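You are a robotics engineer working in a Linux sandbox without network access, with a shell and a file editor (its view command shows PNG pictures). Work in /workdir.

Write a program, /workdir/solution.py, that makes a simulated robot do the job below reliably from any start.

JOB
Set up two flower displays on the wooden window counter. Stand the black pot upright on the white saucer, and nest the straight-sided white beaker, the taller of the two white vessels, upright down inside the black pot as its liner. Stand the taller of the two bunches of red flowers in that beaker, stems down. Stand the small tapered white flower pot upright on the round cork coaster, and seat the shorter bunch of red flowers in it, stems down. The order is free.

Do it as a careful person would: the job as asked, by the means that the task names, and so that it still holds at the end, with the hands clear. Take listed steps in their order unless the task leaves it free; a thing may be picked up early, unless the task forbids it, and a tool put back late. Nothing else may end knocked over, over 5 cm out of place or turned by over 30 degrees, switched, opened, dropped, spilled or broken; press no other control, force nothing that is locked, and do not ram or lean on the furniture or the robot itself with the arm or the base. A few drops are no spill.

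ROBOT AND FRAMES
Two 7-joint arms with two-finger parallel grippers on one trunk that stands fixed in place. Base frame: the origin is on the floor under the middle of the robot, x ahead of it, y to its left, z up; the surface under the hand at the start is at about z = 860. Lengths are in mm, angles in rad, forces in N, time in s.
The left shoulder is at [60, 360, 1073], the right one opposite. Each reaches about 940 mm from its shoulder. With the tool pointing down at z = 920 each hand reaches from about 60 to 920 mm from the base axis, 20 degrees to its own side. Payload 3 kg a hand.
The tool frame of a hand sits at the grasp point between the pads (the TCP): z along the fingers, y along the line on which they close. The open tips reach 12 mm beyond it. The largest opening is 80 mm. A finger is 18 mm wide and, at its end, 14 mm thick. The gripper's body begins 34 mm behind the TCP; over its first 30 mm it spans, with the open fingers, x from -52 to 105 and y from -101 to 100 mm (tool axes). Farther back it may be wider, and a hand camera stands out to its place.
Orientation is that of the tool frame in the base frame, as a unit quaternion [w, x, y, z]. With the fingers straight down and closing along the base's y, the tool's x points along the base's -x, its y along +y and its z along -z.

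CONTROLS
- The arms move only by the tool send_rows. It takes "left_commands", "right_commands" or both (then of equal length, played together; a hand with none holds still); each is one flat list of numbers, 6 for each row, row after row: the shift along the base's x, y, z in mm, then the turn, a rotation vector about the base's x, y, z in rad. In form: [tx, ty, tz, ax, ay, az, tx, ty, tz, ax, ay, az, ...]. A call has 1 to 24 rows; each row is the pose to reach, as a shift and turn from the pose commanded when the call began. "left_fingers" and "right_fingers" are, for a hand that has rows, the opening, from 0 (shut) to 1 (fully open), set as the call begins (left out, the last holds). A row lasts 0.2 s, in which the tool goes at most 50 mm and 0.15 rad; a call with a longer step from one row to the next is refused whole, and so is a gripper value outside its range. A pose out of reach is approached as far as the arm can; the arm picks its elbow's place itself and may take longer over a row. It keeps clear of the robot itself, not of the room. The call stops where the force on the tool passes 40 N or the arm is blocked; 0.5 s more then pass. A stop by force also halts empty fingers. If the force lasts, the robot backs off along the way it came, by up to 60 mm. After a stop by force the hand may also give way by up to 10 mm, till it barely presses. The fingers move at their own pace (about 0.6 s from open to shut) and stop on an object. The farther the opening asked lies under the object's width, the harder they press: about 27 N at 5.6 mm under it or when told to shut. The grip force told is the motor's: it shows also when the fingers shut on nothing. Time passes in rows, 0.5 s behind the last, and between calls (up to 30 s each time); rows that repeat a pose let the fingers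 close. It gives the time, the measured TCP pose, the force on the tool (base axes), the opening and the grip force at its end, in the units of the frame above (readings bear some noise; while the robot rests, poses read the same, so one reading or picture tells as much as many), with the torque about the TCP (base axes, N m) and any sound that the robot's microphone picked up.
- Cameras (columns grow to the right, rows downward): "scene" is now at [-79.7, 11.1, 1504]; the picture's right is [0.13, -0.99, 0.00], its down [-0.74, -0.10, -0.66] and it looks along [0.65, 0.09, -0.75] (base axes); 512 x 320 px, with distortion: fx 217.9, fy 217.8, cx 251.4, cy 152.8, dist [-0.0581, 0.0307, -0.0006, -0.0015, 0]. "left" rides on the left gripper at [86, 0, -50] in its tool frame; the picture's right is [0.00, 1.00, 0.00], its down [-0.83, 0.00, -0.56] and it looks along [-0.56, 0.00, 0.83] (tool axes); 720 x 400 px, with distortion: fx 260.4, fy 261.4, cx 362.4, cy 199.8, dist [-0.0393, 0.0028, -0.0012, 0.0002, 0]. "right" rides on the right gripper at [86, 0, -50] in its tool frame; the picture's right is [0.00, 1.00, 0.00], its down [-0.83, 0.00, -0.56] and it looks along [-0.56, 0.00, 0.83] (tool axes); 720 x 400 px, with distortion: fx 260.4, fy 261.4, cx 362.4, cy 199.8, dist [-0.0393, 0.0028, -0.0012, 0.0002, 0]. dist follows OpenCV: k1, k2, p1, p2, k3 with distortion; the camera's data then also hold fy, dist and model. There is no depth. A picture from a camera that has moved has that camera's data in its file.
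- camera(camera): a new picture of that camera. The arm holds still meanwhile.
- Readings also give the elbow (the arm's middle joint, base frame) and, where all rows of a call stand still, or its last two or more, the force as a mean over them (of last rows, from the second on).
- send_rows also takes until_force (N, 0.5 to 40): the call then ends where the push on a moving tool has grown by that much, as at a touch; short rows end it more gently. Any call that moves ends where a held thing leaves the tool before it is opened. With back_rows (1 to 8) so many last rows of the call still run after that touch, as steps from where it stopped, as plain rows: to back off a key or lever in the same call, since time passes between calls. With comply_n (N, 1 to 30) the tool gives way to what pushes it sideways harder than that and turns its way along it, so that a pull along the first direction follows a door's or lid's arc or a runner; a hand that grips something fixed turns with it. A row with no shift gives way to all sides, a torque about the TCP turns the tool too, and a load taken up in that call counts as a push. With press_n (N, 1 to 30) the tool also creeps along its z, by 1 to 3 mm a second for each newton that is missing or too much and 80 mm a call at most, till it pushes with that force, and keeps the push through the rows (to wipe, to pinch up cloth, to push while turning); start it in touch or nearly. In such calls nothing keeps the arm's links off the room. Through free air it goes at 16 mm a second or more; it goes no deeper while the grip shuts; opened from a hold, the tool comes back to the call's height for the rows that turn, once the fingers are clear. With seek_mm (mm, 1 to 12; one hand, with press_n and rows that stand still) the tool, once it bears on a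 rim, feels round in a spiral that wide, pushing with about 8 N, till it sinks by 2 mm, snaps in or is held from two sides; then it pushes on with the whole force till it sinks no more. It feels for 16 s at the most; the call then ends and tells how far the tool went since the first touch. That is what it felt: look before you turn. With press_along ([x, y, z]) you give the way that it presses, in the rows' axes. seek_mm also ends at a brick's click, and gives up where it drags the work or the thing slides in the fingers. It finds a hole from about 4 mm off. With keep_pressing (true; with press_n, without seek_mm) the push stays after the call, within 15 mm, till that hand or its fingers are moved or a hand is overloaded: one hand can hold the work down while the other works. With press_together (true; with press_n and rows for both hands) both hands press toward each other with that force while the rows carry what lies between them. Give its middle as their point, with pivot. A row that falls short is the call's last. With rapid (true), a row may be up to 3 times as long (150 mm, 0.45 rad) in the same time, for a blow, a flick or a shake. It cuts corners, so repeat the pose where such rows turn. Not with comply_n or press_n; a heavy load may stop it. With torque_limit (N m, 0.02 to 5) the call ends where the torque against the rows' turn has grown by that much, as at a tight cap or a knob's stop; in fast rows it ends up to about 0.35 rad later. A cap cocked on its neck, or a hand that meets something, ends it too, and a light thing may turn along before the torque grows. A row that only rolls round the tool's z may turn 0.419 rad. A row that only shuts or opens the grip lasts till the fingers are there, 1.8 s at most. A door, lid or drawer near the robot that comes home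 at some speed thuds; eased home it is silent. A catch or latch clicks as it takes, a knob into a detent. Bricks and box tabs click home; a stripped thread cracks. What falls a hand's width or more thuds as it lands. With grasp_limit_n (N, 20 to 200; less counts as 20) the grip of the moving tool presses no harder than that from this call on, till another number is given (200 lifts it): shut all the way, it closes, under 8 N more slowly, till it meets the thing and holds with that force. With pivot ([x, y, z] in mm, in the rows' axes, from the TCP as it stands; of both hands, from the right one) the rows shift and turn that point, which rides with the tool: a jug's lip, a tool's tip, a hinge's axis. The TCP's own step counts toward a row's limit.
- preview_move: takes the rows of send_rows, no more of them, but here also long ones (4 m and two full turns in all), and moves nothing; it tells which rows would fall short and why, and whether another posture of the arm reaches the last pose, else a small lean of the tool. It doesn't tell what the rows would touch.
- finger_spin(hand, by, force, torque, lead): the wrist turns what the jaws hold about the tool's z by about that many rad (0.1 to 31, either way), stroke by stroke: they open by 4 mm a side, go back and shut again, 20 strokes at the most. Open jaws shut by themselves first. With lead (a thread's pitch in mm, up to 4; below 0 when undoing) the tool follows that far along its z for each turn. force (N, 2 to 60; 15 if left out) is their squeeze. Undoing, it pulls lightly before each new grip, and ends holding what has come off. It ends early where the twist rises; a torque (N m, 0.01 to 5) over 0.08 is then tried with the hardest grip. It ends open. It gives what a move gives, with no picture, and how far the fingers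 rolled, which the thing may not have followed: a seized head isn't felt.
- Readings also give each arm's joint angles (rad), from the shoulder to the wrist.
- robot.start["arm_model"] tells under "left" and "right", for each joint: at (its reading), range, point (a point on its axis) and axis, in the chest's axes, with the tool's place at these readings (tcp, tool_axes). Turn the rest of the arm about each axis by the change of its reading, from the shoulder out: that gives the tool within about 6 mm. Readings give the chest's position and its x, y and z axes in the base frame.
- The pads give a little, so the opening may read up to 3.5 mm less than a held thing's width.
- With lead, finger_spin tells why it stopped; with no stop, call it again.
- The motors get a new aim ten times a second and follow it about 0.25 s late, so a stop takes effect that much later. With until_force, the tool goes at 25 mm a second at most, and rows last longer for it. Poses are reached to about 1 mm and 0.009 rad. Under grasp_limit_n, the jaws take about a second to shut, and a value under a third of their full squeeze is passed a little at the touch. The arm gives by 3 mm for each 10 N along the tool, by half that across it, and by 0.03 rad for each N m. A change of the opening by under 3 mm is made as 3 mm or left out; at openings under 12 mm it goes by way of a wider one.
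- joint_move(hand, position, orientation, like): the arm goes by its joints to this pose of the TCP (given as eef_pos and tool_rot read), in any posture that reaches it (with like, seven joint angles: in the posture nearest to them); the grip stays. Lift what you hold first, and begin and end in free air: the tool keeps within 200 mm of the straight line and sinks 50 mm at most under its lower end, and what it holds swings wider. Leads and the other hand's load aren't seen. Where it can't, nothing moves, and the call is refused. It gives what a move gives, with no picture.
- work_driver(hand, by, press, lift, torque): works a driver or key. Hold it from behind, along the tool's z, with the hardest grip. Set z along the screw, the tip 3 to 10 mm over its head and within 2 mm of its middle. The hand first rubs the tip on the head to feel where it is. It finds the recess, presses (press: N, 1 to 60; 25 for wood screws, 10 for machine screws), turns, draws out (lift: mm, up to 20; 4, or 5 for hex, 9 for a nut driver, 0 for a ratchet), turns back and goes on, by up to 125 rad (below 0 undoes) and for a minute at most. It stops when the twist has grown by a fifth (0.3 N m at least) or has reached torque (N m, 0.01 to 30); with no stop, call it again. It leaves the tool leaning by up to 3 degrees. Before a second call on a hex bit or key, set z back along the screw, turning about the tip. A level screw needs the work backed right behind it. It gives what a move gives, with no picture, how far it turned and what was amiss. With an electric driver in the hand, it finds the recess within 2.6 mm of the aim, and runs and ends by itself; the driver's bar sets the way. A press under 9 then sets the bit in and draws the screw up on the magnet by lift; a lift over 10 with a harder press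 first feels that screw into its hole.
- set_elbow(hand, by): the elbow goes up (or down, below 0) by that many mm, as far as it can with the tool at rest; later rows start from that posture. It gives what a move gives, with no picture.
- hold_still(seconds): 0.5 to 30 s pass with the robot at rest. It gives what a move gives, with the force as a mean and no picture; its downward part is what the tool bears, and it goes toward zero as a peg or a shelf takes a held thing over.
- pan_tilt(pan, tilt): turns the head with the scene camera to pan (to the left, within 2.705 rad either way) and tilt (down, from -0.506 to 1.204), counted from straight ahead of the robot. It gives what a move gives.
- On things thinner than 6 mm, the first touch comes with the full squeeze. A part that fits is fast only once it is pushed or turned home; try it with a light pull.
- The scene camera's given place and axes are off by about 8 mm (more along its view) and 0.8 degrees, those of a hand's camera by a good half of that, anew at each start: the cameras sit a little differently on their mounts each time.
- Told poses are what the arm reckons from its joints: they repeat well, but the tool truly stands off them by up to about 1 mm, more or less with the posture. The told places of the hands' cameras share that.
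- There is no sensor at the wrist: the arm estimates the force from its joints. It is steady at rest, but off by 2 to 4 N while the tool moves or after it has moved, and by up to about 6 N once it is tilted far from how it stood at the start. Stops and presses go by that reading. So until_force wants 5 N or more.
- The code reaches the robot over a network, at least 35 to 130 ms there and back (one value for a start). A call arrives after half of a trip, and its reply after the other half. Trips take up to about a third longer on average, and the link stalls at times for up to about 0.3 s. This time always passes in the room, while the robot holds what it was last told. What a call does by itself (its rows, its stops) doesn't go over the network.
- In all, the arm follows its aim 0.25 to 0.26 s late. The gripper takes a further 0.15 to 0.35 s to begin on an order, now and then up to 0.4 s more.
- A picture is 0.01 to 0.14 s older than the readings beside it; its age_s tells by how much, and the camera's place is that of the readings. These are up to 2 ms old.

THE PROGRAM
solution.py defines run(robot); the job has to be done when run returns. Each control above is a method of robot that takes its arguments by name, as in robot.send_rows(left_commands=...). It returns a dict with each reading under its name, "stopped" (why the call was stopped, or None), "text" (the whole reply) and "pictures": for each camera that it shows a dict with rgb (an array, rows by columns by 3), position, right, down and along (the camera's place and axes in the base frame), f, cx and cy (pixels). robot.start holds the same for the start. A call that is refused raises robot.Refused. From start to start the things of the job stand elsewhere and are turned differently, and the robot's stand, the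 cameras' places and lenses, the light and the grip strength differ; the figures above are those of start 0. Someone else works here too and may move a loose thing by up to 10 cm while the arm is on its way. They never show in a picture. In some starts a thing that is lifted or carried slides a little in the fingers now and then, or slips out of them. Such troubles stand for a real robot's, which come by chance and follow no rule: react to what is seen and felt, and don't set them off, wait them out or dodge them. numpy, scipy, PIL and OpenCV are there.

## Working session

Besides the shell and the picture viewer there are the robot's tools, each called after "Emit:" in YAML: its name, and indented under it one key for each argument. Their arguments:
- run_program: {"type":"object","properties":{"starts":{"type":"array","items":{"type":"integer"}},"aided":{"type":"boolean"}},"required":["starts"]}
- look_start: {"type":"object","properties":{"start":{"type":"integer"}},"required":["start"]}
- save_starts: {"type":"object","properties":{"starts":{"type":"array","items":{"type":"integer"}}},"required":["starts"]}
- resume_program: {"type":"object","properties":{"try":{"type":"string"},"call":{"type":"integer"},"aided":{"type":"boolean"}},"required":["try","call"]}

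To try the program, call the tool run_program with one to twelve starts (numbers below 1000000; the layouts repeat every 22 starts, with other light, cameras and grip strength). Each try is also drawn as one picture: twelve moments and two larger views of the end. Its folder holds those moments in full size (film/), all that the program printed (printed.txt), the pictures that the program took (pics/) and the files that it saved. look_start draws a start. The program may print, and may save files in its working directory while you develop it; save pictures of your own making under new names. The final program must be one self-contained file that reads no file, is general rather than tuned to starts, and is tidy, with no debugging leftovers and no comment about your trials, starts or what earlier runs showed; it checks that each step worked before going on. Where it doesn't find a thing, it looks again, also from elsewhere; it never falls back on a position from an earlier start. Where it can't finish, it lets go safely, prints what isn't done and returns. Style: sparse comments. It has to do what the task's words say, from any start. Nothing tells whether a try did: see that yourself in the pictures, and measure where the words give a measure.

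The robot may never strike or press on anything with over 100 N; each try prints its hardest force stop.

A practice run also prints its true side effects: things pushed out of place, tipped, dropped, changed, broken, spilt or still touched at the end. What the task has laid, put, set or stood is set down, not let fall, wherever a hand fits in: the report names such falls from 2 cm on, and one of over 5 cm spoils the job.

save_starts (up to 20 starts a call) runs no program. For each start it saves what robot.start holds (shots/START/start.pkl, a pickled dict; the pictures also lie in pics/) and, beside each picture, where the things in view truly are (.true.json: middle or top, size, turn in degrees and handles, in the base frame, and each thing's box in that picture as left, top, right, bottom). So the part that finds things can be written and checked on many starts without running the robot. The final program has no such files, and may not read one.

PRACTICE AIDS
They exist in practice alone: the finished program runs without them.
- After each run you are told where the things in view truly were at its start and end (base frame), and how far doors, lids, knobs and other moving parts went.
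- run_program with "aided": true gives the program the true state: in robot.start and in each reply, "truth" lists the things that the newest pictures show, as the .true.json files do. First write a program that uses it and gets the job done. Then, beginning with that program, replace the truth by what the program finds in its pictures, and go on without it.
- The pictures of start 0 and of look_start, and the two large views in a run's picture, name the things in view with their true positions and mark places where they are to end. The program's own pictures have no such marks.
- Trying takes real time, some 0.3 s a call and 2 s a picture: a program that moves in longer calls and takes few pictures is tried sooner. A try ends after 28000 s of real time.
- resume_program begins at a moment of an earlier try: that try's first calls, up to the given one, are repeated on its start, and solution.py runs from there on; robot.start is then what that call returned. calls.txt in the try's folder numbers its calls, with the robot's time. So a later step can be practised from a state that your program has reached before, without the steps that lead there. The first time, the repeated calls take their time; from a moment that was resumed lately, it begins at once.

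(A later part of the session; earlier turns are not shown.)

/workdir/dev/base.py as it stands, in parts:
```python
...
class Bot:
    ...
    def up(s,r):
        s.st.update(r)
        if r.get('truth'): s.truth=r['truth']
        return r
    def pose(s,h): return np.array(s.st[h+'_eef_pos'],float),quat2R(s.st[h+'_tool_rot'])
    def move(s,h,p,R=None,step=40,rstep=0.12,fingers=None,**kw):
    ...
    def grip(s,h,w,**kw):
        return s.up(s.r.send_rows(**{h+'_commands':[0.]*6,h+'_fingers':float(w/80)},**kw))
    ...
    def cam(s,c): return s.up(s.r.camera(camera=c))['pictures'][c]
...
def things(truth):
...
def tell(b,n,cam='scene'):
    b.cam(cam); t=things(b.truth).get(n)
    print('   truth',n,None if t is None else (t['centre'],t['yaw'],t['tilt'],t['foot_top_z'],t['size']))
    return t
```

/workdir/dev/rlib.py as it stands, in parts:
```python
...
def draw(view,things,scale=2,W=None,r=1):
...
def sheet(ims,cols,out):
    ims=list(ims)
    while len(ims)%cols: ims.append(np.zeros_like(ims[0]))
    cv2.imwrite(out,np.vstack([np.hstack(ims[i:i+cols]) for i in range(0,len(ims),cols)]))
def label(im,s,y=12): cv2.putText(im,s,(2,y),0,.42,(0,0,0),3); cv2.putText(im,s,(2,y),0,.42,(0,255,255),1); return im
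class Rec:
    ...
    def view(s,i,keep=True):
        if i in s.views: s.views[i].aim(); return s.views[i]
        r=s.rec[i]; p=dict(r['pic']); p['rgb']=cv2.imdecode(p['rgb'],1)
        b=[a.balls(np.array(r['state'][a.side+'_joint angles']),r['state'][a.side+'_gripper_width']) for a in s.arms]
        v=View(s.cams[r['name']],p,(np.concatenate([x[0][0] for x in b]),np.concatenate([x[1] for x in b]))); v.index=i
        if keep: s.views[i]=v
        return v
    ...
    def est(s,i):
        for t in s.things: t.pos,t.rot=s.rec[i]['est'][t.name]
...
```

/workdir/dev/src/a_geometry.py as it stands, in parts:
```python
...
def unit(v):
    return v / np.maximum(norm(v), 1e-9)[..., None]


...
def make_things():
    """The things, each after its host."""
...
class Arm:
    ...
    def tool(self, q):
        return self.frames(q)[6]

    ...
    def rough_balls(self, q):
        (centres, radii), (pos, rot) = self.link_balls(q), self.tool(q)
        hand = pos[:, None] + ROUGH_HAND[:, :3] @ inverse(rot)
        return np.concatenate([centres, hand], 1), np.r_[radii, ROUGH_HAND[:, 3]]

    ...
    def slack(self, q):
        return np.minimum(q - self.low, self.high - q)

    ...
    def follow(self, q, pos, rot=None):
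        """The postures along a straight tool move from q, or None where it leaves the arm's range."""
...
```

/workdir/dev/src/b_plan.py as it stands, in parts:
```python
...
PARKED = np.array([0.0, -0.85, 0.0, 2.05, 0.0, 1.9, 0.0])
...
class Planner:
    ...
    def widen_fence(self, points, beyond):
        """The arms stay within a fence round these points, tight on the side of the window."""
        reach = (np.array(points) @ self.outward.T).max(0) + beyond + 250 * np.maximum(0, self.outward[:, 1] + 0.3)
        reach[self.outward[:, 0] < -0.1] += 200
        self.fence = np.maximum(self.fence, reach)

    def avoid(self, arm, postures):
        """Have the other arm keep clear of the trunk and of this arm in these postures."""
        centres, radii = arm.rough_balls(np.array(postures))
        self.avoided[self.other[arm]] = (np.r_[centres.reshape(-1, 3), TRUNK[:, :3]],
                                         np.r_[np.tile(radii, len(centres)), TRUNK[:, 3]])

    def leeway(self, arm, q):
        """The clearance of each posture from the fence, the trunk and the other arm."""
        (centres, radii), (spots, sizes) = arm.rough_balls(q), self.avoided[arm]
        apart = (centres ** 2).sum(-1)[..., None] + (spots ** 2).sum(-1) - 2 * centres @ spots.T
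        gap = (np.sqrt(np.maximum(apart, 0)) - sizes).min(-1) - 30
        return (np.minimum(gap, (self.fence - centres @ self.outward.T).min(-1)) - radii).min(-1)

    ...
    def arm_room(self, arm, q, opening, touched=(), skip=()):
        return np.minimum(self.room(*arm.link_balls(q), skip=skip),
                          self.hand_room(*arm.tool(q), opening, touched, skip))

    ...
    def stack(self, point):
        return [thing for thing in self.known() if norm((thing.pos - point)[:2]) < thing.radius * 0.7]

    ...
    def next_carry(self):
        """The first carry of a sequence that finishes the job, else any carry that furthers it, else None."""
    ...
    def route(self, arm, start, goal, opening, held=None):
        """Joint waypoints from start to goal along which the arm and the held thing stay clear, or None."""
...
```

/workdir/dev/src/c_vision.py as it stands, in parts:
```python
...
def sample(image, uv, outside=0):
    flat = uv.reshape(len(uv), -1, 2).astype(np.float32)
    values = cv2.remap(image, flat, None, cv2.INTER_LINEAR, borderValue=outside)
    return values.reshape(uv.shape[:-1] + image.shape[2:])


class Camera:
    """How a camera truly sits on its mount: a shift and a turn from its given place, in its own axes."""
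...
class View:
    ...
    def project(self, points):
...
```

```bash
cd /workdir && grep -A22 "cost 4.4" runs/017_start3/log.txt | cut -c1-150; python - <<'EOF'
import pickle,numpy as np
rec=pickle.load(open('runs/017_start3/rec.pkl','rb'))
for i in range(51,68):
    s=rec[i]['state']; print(i,rec[i]['name'],s['clock'],s['right_eef_pos'],s['right_joint angles'],s['right_wrist_force'],s['right_elbow'],s['left_eef_pos'])
EOF
sed -n 165,192p runs/017_start3/calls.txt | tr '\n' ';'
```

```text
PLAN tall bunch -> beaker right cost 4.4 lean 83 0s clock 232.1
    locate tall bunch True [ 3.9  2.4 -1. ] lean 0/0 yaw 0 0.83(0.7) [51]
    locate tall bunch True [ 3.9  2.6 -1. ] lean 0/0 yaw 4 0.89(0.7) [52]
    taken w 35.0 [ 1.7  3.  -1.8] lean 0/0 yaw 4
    locate black pot True [-0.1 -2.2 -0.5] lean 0/0 0.65(0.8) [54, 55]
    held tall bunch [-0.8 -2.3 -0.4] lean 1/0 yaw 5 1.00(0.1) 0.71(0.7) [54, 55]
    locate black pot True [-0.3 -2.  -0.5] lean 0/0 0.67(0.8) [56, 57]
    held tall bunch [-0.4 -2.6 -0.7] lean 0/0 yaw 5 1.00(0.1) 0.69(0.7) [56, 57]
    lowered False above 98.2 [-0.5 -2.5  0.2] lean 0/0 yaw 5
    locate black pot True [-0.4 -1.9 -0.5] lean 0/0 0.66(0.8) [58, 59]
    held tall bunch [-0.4 -2.6  0. ] lean 0/0 yaw 5 1.00(0.1) 0.70(0.7) [58, 59]
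    locate black pot True [-0.3 -1.9 -0.5] lean 0/0 0.66(0.8) [60, 61]
    held tall bunch [-0.6 -2.5 -0.2] lean 0/0 yaw 4 1.00(0.1) 0.68(0.7) [60, 61]
    lowered False above 98.8 [-0.2 -2.8 -0.2] lean 0/0 yaw 4
    locate black pot True [-0.4 -1.9 -0.5] lean 0/0 0.65(0.8) [62, 63]
    held tall bunch [-0.1 -3.  -0.1] lean 0/0 yaw 4 1.00(0.1) 0.70(0.7) [62, 63]
    locate black pot True [-0.3 -1.9 -0.5] lean 0/0 0.64(0.8) [64, 65]
    held tall bunch [ 0.1 -3.  -0.4] lean 0/0 yaw 4 1.00(0.1) 0.65(0.7) [64, 65]
    lowered False above 99.8 [-0.3 -2.8 -0.1] lean 0/0 yaw 4
    !replanned [483.4   2.9 860. ]
    held tall bunch [ 0.8 -2.3 -1.6] lean 0/0 yaw 4 1.00(0.1) 0.91(0.7) [66, 67]
    held tall bunch [ 0.9 -1.8 -1.7] lean 0/0 yaw 4 0.95(0.2) 0.93(0.7) [68, 69]
    lowered True above -0.9 [ 0.3 -1.7 -1.9] lean 0/0 yaw 4
51 right 239.2 [837.8, -239.4, 942.5] [-0.271, 0.824, 0.342, 1.538, 1.747, 0.918, 0.712] [-1.0, -1.3, -4.3] [341.8, -408.8, 1231.0] [301.6, 360.1, 1356.3]
52 right 240.1 [841.7, -238.6, 942.6] [-0.265, 0.833, 0.34, 1.518, 1.74, 0.915, 0.719] [-2.5, -1.2, -2.9] [343.0, -408.0, 1228.1] [301.6, 360.0, 1356.3]
53 right 244.0 [876.2, -188.8, 941.6] [-0.161, 0.949, 0.346, 1.318, 1.723, 0.831, 0.785] [-2.1, 0.0, -4.4] [363.0, -381.1, 1194.0] [301.6, 360.0, 1356.3]
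54 right 253.7 [709.1, -153.5, 1055.7] [-0.122, 0.391, 0.209, 1.918, 1.648, 1.189, 0.831] [-1.2, -2.5, -3.5] [256.0, -367.0, 1333.9] [550.0, -84.0, 1056.7]
55 left 253.7 [709.1, -153.5, 1055.7] [-0.122, 0.391, 0.209, 1.918, 1.648, 1.189, 0.831] [-1.2, -2.5, -3.5] [256.0, -367.0, 1333.9] [550.0, -84.0, 1056.7]
56 right 254.8 [709.5, -150.2, 1055.5] [-0.119, 0.393, 0.211, 1.916, 1.649, 1.183, 0.831] [-1.8, -1.4, -3.8] [256.0, -366.1, 1334.1] [550.6, -83.2, 1056.7]
57 left 254.8 [709.5, -150.2, 1055.5] [-0.119, 0.393, 0.211, 1.916, 1.649, 1.183, 0.831] [-1.8, -1.4, -3.8] [256.0, -366.1, 1334.1] [550.6, -83.2, 1056.7]
58 right 263.7 [709.4, -150.1, 1054.4] [-0.124, 0.394, 0.216, 1.918, 1.651, 1.183, 0.829] [-1.4, -3.0, -3.6] [256.9, -366.8, 1334.0] [550.6, -83.3, 1056.7]
59 left 263.7 [709.4, -150.1, 1054.4] [-0.124, 0.394, 0.216, 1.918, 1.651, 1.183, 0.829] [-1.4, -3.0, -3.6] [256.9, -366.8, 1334.0] [550.6, -83.3, 1056.7]
60 right 264.8 [708.0, -150.1, 1055.1] [-0.126, 0.391, 0.218, 1.922, 1.653, 1.183, 0.829] [-1.2, -0.9, -3.6] [255.9, -367.1, 1333.9] [550.7, -83.3, 1056.6]
61 left 264.8 [708.0, -150.1, 1055.1] [-0.126, 0.391, 0.218, 1.922, 1.653, 1.183, 0.829] [-1.2, -0.9, -3.6] [255.9, -367.1, 1333.9] [550.7, -83.3, 1056.6]
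62 right 273.4 [709.4, -150.4, 1055.1] [-0.129, 0.394, 0.222, 1.918, 1.649, 1.182, 0.833] [0.1, -2.8, -2.6] [256.0, -367.1, 1333.9] [550.6, -83.3, 1056.6]
63 left 273.4 [709.4, -150.4, 1055.1] [-0.129, 0.394, 0.222, 1.918, 1.649, 1.182, 0.833] [0.1, -2.8, -2.6] [256.0, -367.1, 1333.9] [550.6, -83.3, 1056.6]
64 right 274.5 [708.4, -150.5, 1054.8] [-0.129, 0.393, 0.222, 1.922, 1.651, 1.182, 0.831] [-0.7, -2.6, -3.7] [256.0, -367.1, 1333.9] [550.6, -83.3, 1056.7]
65 left 274.5 [708.4, -150.5, 1054.8] [-0.129, 0.393, 0.222, 1.922, 1.651, 1.182, 0.831] [-0.7, -2.6, -3.7] [256.0, -367.1, 1333.9] [550.6, -83.3, 1056.7]
66 right 293.5 [483.3, 6.0, 981.1] [0.024, 0.215, 0.41, 2.393, 1.855, 1.169, 0.506] [1.3, -2.5, -2.2] [200.0, -324.0, 1366.1] [304.9, 3.9, 1095.9]
67 left 293.5 [483.3, 6.0, 981.1] [0.024, 0.215, 0.41, 2.393, 1.855, 1.169, 0.506] [1.3, -2.5, -2.2] [200.0, -324.0, 1366.1] [304.9, 3.9, 1095.9]
165 244.0 s camera;166 245.4 s send_rows;167 247.2 s send_rows;168 248.9 s joint_move;169 249.8 s joint_move;170 251.9 s joint_move;171 253.7 s joint_move;172 253.8 s camera;173 253.9 s camera;174 254.8 s send_rows;175 254.8 s camera;176 254.9 s camera;177 255.8 s send_rows;178 261.0 s send_rows;179 263.7 s send_rows;180 263.7 s camera;181 263.8 s camera;182 264.8 s send_rows;183 264.8 s camera;184 264.9 s camera;185 265.8 s send_rows;186 270.9 s send_rows;187 273.4 s send_rows;188 273.5 s camera;189 273.6 s camera;190 274.5 s send_rows;191 274.6 s camera;192 274.6 s camera;
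```

```bash
cd /workdir && cat > dev/t7.py <<'EOF'
# show recorded views with the program's estimates: t7 run scale idx...
from rlib import *
R=Rec(sys.argv[1]); sc=float(sys.argv[2]); ims=[]
for i in map(int,sys.argv[3:]):
    for n,c in R.cams.items(): c.error=R.rec[i]['cams'][n]
    R.est(min(i+2,len(R)-1) if 0 else i); v=R.view(i); im=draw(v,R.things,2,r=1)
    ims.append(label(cv2.resize(im,(int(720*sc),int(400*sc)),interpolation=cv2.INTER_AREA),'%d %s'%(i,R.rec[i]['name'])))
sheet(ims,min(len(ims),2 if sc>.8 else 3),'dev/m.png')
EOF
export OMP_NUM_THREADS=1; python dev/t7.py 017_start3 1.1 56 57 52 53
```

```text
(no output)
```

View /workdir/dev/m.png

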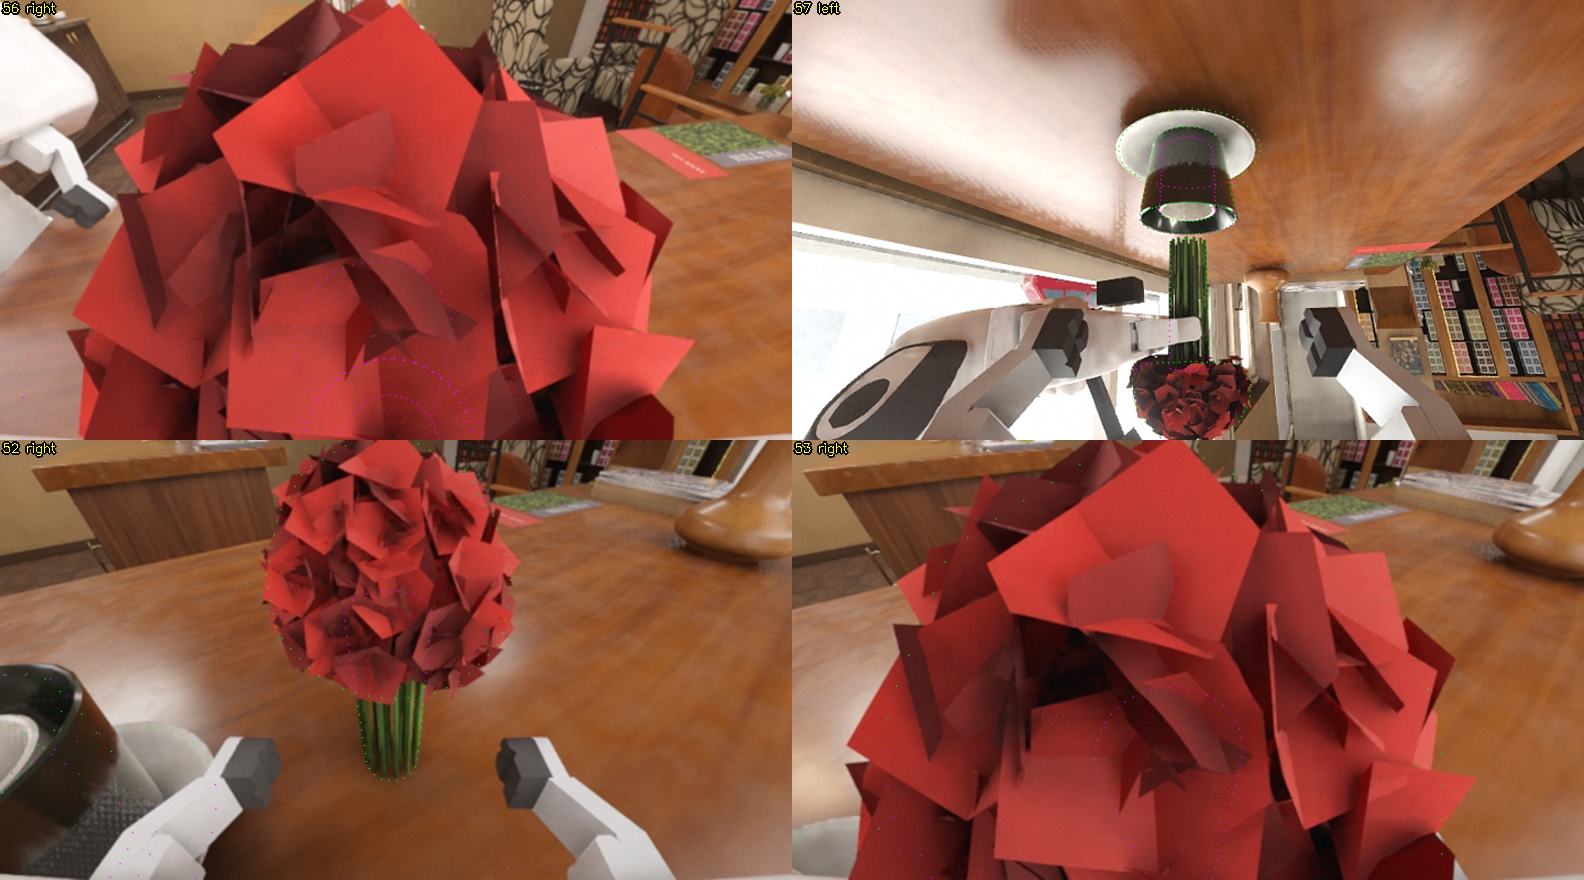

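```bash
cd /workdir && cat > solution.py <<'EOF'
import sys; sys.path.insert(0,'/workdir/dev')
from base import *
def run(robot):
    b=Bot(robot); p,R=b.pose('right')
    rows=[[0,0,-2.9*(i+1),0,0,0] for i in range(24)]
    r=b.up(robot.send_rows(right_commands=[float(x) for x in np.ravel(rows)],until_force=8)); print(r['stopped'],b.st['right_eef_pos'],b.st['right_wrist_force'],b.st['right_moment'])
    for k in range(8):
        b.cam('left'); tell(b,'tall','left')
        r=b.move('right',b.pose('right')[0]-[0,0,3],step=1.5,until_force=8); print(b.st['right_eef_pos'],b.st['right_wrist_force'],b.st['right_moment'])
        if r['stopped']: break
    b.cam('left'); b.cam('scene')
EOF
```

```text
(no output)
```

Emit:
resume_program:
  try: "017_start3"
  call: 177
  aided: true

```text
start 3: the program ran to its end; ended at 270 s after 27 calls; force stops 0; side effects: flowers red is still touched; flowers yellow pot is still touched; picture: runs/018_start3/film.png
truly, at the start (base frame, mm): flower pot middle [428.0, 6.0, 903.0], turned 107.0 degrees; saucer middle [705.0, -153.0, 870.0], turned -11.0 degrees; beaker middle [669.0, -2.0, 895.0], turned 0.0 degrees; flowers yellow pot top [428.0, 6.0, 865.0], turned 107.0 degrees; bunch of flowers middle [874.0, -189.0, 945.0], turned 67.0 degrees; shelf cup top [669.0, -2.0, 864.0], turned 0.0 degrees; flower pot middle [700.0, -351.0, 888.0], turned -90.0 degrees; coaster middle [342.0, -184.0, 863.0], turned 84.0 degrees; bunch of flowers middle [928.0, 53.0, 910.0], turned 167.0 degrees; flowers red pot top [700.0, -351.0, 865.0], turned -90.0 degrees
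truly, at the end (base frame, mm): flower pot middle [708.0, -149.0, 909.0], turned 70.0 degrees; saucer middle [706.0, -152.0, 870.0], turned -11.0 degrees; beaker middle [708.0, -150.0, 906.0], turned -25.0 degrees; flowers yellow pot top [708.0, -149.0, 871.0], turned 70.0 degrees; bunch of flowers middle [708.0, -151.0, 977.0], turned 87.0 degrees; flower pot middle [342.0, -184.0, 894.0], turned -62.0 degrees; coaster middle [342.0, -184.0, 863.0], turned 84.0 degrees; bunch of flowers middle [340.0, -183.0, 920.0], turned 95.0 degrees; flowers red pot top [342.0, -184.0, 871.0], turned -62.0 degrees
stopped in row 23 (right hand): the force on the tool changed by as much as was asked; the commanded pose now lies on the row's line, as far along as the tool got [708.3, -149.1, 997.4] [-0.8, -2.0, -0.8] [-0.03, -0.09, -0.2]
   truth tall ([708.0, -150.0, 1001.0], 86.0, 1, [915.0, 1086.0], [108.0, 89.0, 170.0])
[708.4, -149.2, 997.0] [-0.6, -3.1, 4.1] [-0.34, -0.01, -0.13]
   truth tall ([708.0, -150.0, 1000.0], 86.0, 1, [915.0, 1086.0], [108.0, 89.0, 170.0])
[708.7, -149.7, 996.3] [-2.9, -4.1, 9.2] [-0.62, 0.14, -0.29]
   truth tall ([708.0, -151.0, 999.0], 86.0, 1, [913.0, 1085.0], [108.0, 89.0, 170.0])
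[709.5, -150.0, 995.6] [-4.8, -5.5, 13.4] [-0.81, 0.25, -0.4]
   truth tall ([709.0, -151.0, 999.0], 86.0, 1, [912.0, 1085.0], [108.0, 89.0, 170.0])
[709.0, -149.8, 984.4] [-2.7, -2.9, -3.0] [-0.1, 0.03, -0.27]
   truth tall ([709.0, -151.0, 988.0], 87.0, 0, [902.0, 1073.0], [108.0, 89.0, 170.0])
[708.8, -150.3, 982.6] [-3.5, -1.8, -2.3] [-0.05, -0.01, -0.39]
   truth tall ([708.0, -151.0, 986.0], 87.0, 0, [900.0, 1071.0], [108.0, 89.0, 170.0])
[708.5, -150.5, 979.3] [-1.9, -3.9, -0.2] [-0.09, 0.02, -0.08]
   truth tall ([708.0, -151.0, 983.0], 87.0, 0, [897.0, 1068.0], [108.0, 89.0, 170.0])
[708.2, -150.5, 976.9] [-2.1, -4.9, -0.9] [0.03, -0.08, -0.09]
   truth tall ([708.0, -151.0, 980.0], 87.0, 0, [894.0, 1065.0], [108.0, 89.0, 170.0])
[708.7, -150.4, 973.6] [-2.5, -4.6, 0.4] [-0.22, -0.14, -0.12]
```

```bash
cd /workdir && export OMP_NUM_THREADS=1; (time python dev/t5.py 016 017_start{1,2,3,4,5,6}) > dev/o1.txt 2>&1 &
cd /workdir; export OMP_NUM_THREADS=1; cat > dev/t8.py <<'EOF'
from rlib import *
R=Rec('017_start3'); i=47; R.est(i+1); P=R.planner; st=R.rec[i]['state']
for a in R.arms:
    for q in (PARKED,np.array(R.rec[0]['state'][a.side+'_joint angles'])):
        c,r=a.rough_balls(q); P.widen_fence(c[0,r<70],100)
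P.widen_fence([R.rec[12]['est'][t.name][0] for t in R.things],175); P.counter=np.array([R.rec[12]['est'][t.name][0][:2] for t in R.things])
p=P.next_carry(); a=p.arm; print(p.thing.name,a.side,p.cost,p.approach[0],a.tool(p.approach[0])[0],p.grip.pos)
q=np.array(st[a.side+'_joint angles']); print(q,a.tool(q)[0])
P.avoid(P.other[a],[PARKED])
for x in(q,p.approach[0]): print(P.arm_room(a,x[None],80),P.leeway(a,x[None]),a.slack(x).min())
for k in range(3):
    t0=time.time(); print(P.route(a,q,p.approach[0],80),time.time()-t0)
x=p.approach[0]; pos=a.tool(x)[0][0]
for rise in (20,45,100,170):
    for sh in (rise*Z,unit((a.shoulder-pos)*[1,1,0])*rise,-a.tool(x)[1][0,:,2]*rise):
        path=a.follow(x,pos+sh); print(rise,sh,None if path is None else (P.arm_room(a,path,80),P.leeway(a,path).min()))
EOF
python dev/t8.py; wait; cat dev/o1.txt
```

```text
tall bunch right 2.9902576852672813 [-0.3   0.85  0.36  1.5   1.64  0.95  0.76] [[ 838.55 -243.34  942.06]] [-3.  0. 82.]
[-0.06  0.64  0.07  1.56  0.53  2.32  0.46] [[ 505.73 -254.07 1021.99]]
[70.73] [53.51] 0.8061400000000001
[31.96] [7.6] 0.8749713658383584
None 3.124267816543579
[array([-0.22,  0.11,  0.23,  1.55,  0.94,  1.06,  0.99]), array([-0.25,  0.58,  0.24,  1.76,  1.15,  0.89,  0.76]), array([-0.3 ,  0.85,  0.36,  1.5 ,  1.64,  0.95,  0.76])] 2.093911647796631
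[array([-0.05,  0.52, -0.02,  1.76,  1.42,  1.2 ,  0.83]), array([-0.19,  0.74,  0.21,  1.6 ,  1.44,  0.99,  0.75]), array([-0.3 ,  0.85,  0.36,  1.5 ,  1.64,  0.95,  0.76])] 2.9213318824768066
20 [ 0.  0. 20.] (array([31.96, 29.89, 25.76]), np.float64(7.600120016272399))
20 [-19.78  -2.96   0.  ] (array([31.96, 30.26, 29.76]), np.float64(2.9978146830951005))
20 [-10.21 -17.03   2.39] (array([31.96, 38.33, 41.52]), np.float64(-0.26064897915796337))
45 [ 0.  0. 45.] (array([31.96, 29.34, 24.72, 20.9 , 21.47]), np.float64(7.600120016272399))
45 [-44.5   -6.67   0.  ] (array([31.96, 29.93, 30.4 , 30.77]), np.float64(-1.5622211330926348))
45 [-22.97 -38.32   5.37] (array([31.96, 39.16, 39.33, 43.15, 44.5 ]), np.float64(-13.63196688256562))
100 [  0.   0. 100.] (array([31.96, 28.07, 22.2 , 21.17, 22.93, 28.48, 35.48, 42.68]), np.float64(7.600120016272399))
100 [-98.9  -14.81   0.  ] (array([31.96, 29.97, 30.24, 31.72, 26.14, 23.16, 22.39, 24.11]), np.float64(-7.2016594757532175))
100 [-51.05 -85.15  11.94] (array([31.96, 40.81, 41.95, 44.23, 45.94, 47.65, 49.36, 51.07]), np.float64(-60.41867956030694))
170 [  0.   0. 170.] (array([31.96, 28.12, 22.3 , 21.12, 22.87, 28.19, 35.13, 42.16, 49.91, 50.37, 51.52, 61.08, 71.24]), np.float64(7.600120016272399))
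170 [-168.12  -25.18    0.  ] (array([31.96, 29.98, 30.22, 31.88, 26.29, 23.25, 22.37, 23.95, 27.66, 33.66, 39.06, 39.06, 39.07]), np.float64(-7.988336803218488))
170 [ -86.79 -144.76   20.3 ] (array([31.96, 40.8 , 41.71, 44.19, 45.88, 47.58, 49.28, 50.97, 52.67, 54.36, 56.06, 57.75, 59.44]), np.float64(-120.01889930276513))
saucer white [(2.3, 41.1), (18.8, 75.2), (20.2, 75.3)] 1.000 rms 1.05 med 0.67 n 11138
coaster cork [(3.2, 50.0), (4.6, 50.2)] 1.000 rms 1.13 med 0.77 n 6091
small pot white [(-0.1, 20.8), (55.3, 27.2)] 1.000 rms 1.03 med 0.72 n 6972
black pot glaze [(-0.4, 37.1), (85.0, 47.1)] 1.000 rms 0.96 med 0.57 n 5730
black pot black [(85.2, 47.4)] 1.000 rms 1.17 med 0.61 n 10694
beaker white [(0.6, 27.9), (70.6, 29.1)] 1.000 rms 1.00 med 0.66 n 7489
short bunch green [(0.1, 14.7), (48.1, 15.5)] 1.000 rms 1.34 med 0.90 n 2160
short bunch red [(50.5, 31.2), (55.9, 37.6), (67.0, 39.3), (78.0, 35.8), (89.0, 26.7), (95.8, 7.7)] 0.802 rms 1.87 med 1.20 n 6521
tall bunch green [(1.3, 16.7), (109.5, 18.1)] 1.000 rms 1.39 med 0.95 n 3923
tall bunch red [(109.8, 46.6), (119.6, 51.5), (132.5, 50.3), (147.7, 41.8), (158.2, 30.8), (167.3, 6.7)] 0.806 rms 2.12 med 1.51 n 5583

real	1m45.435s
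user	1m32.927s
sys	0m12.268s
```

```bash
cd /workdir && export OMP_NUM_THREADS=1; cat > dev/t9.py <<'EOF'
from rlib import *
ims=[]
for s in range(22):
    st=pickle.load(open(f'/workdir/shots/{s}/start.pkl','rb')); T={}
    for c in('scene','left','right'): T.update(base.things(json.load(open(f'/workdir/shots/{s}/pics/000_{c}.true.json'))['things']))
    arms=[Arm(st,h) for h in('left','right')]; P=Planner(arms,make_things())
    for a in arms:
        for q in (PARKED,np.array(st[a.side+'_joint angles'])):
            c,r=a.rough_balls(q); P.widen_fence(c[0,r<70],100)
    P.widen_fence([t['centre'] for t in T.values()],175)
    k=5; xs,ys=np.arange(1400,0,-k),np.arange(500,-900,-k); G=np.stack(np.meshgrid(xs,ys,860.,indexing='ij'),-1)[:,:,0]
    v=View(Camera(1,1),st['pictures']['scene'],(np.zeros((1,3)),np.ones(1))); im=sample(v.picture['rgb'][:,:,::-1].copy(),v.project(G)[0])
    f=(P.fence-G@P.outward.T).min(-1); im[abs(f)<3]=(0,255,0); im[abs(f+100)<2]=(255,255,0)
    ims.append(label(im,str(s)))
sheet(ims,6,'dev/m.png')
EOF
python dev/t9.py
```

```text
(no output)
```

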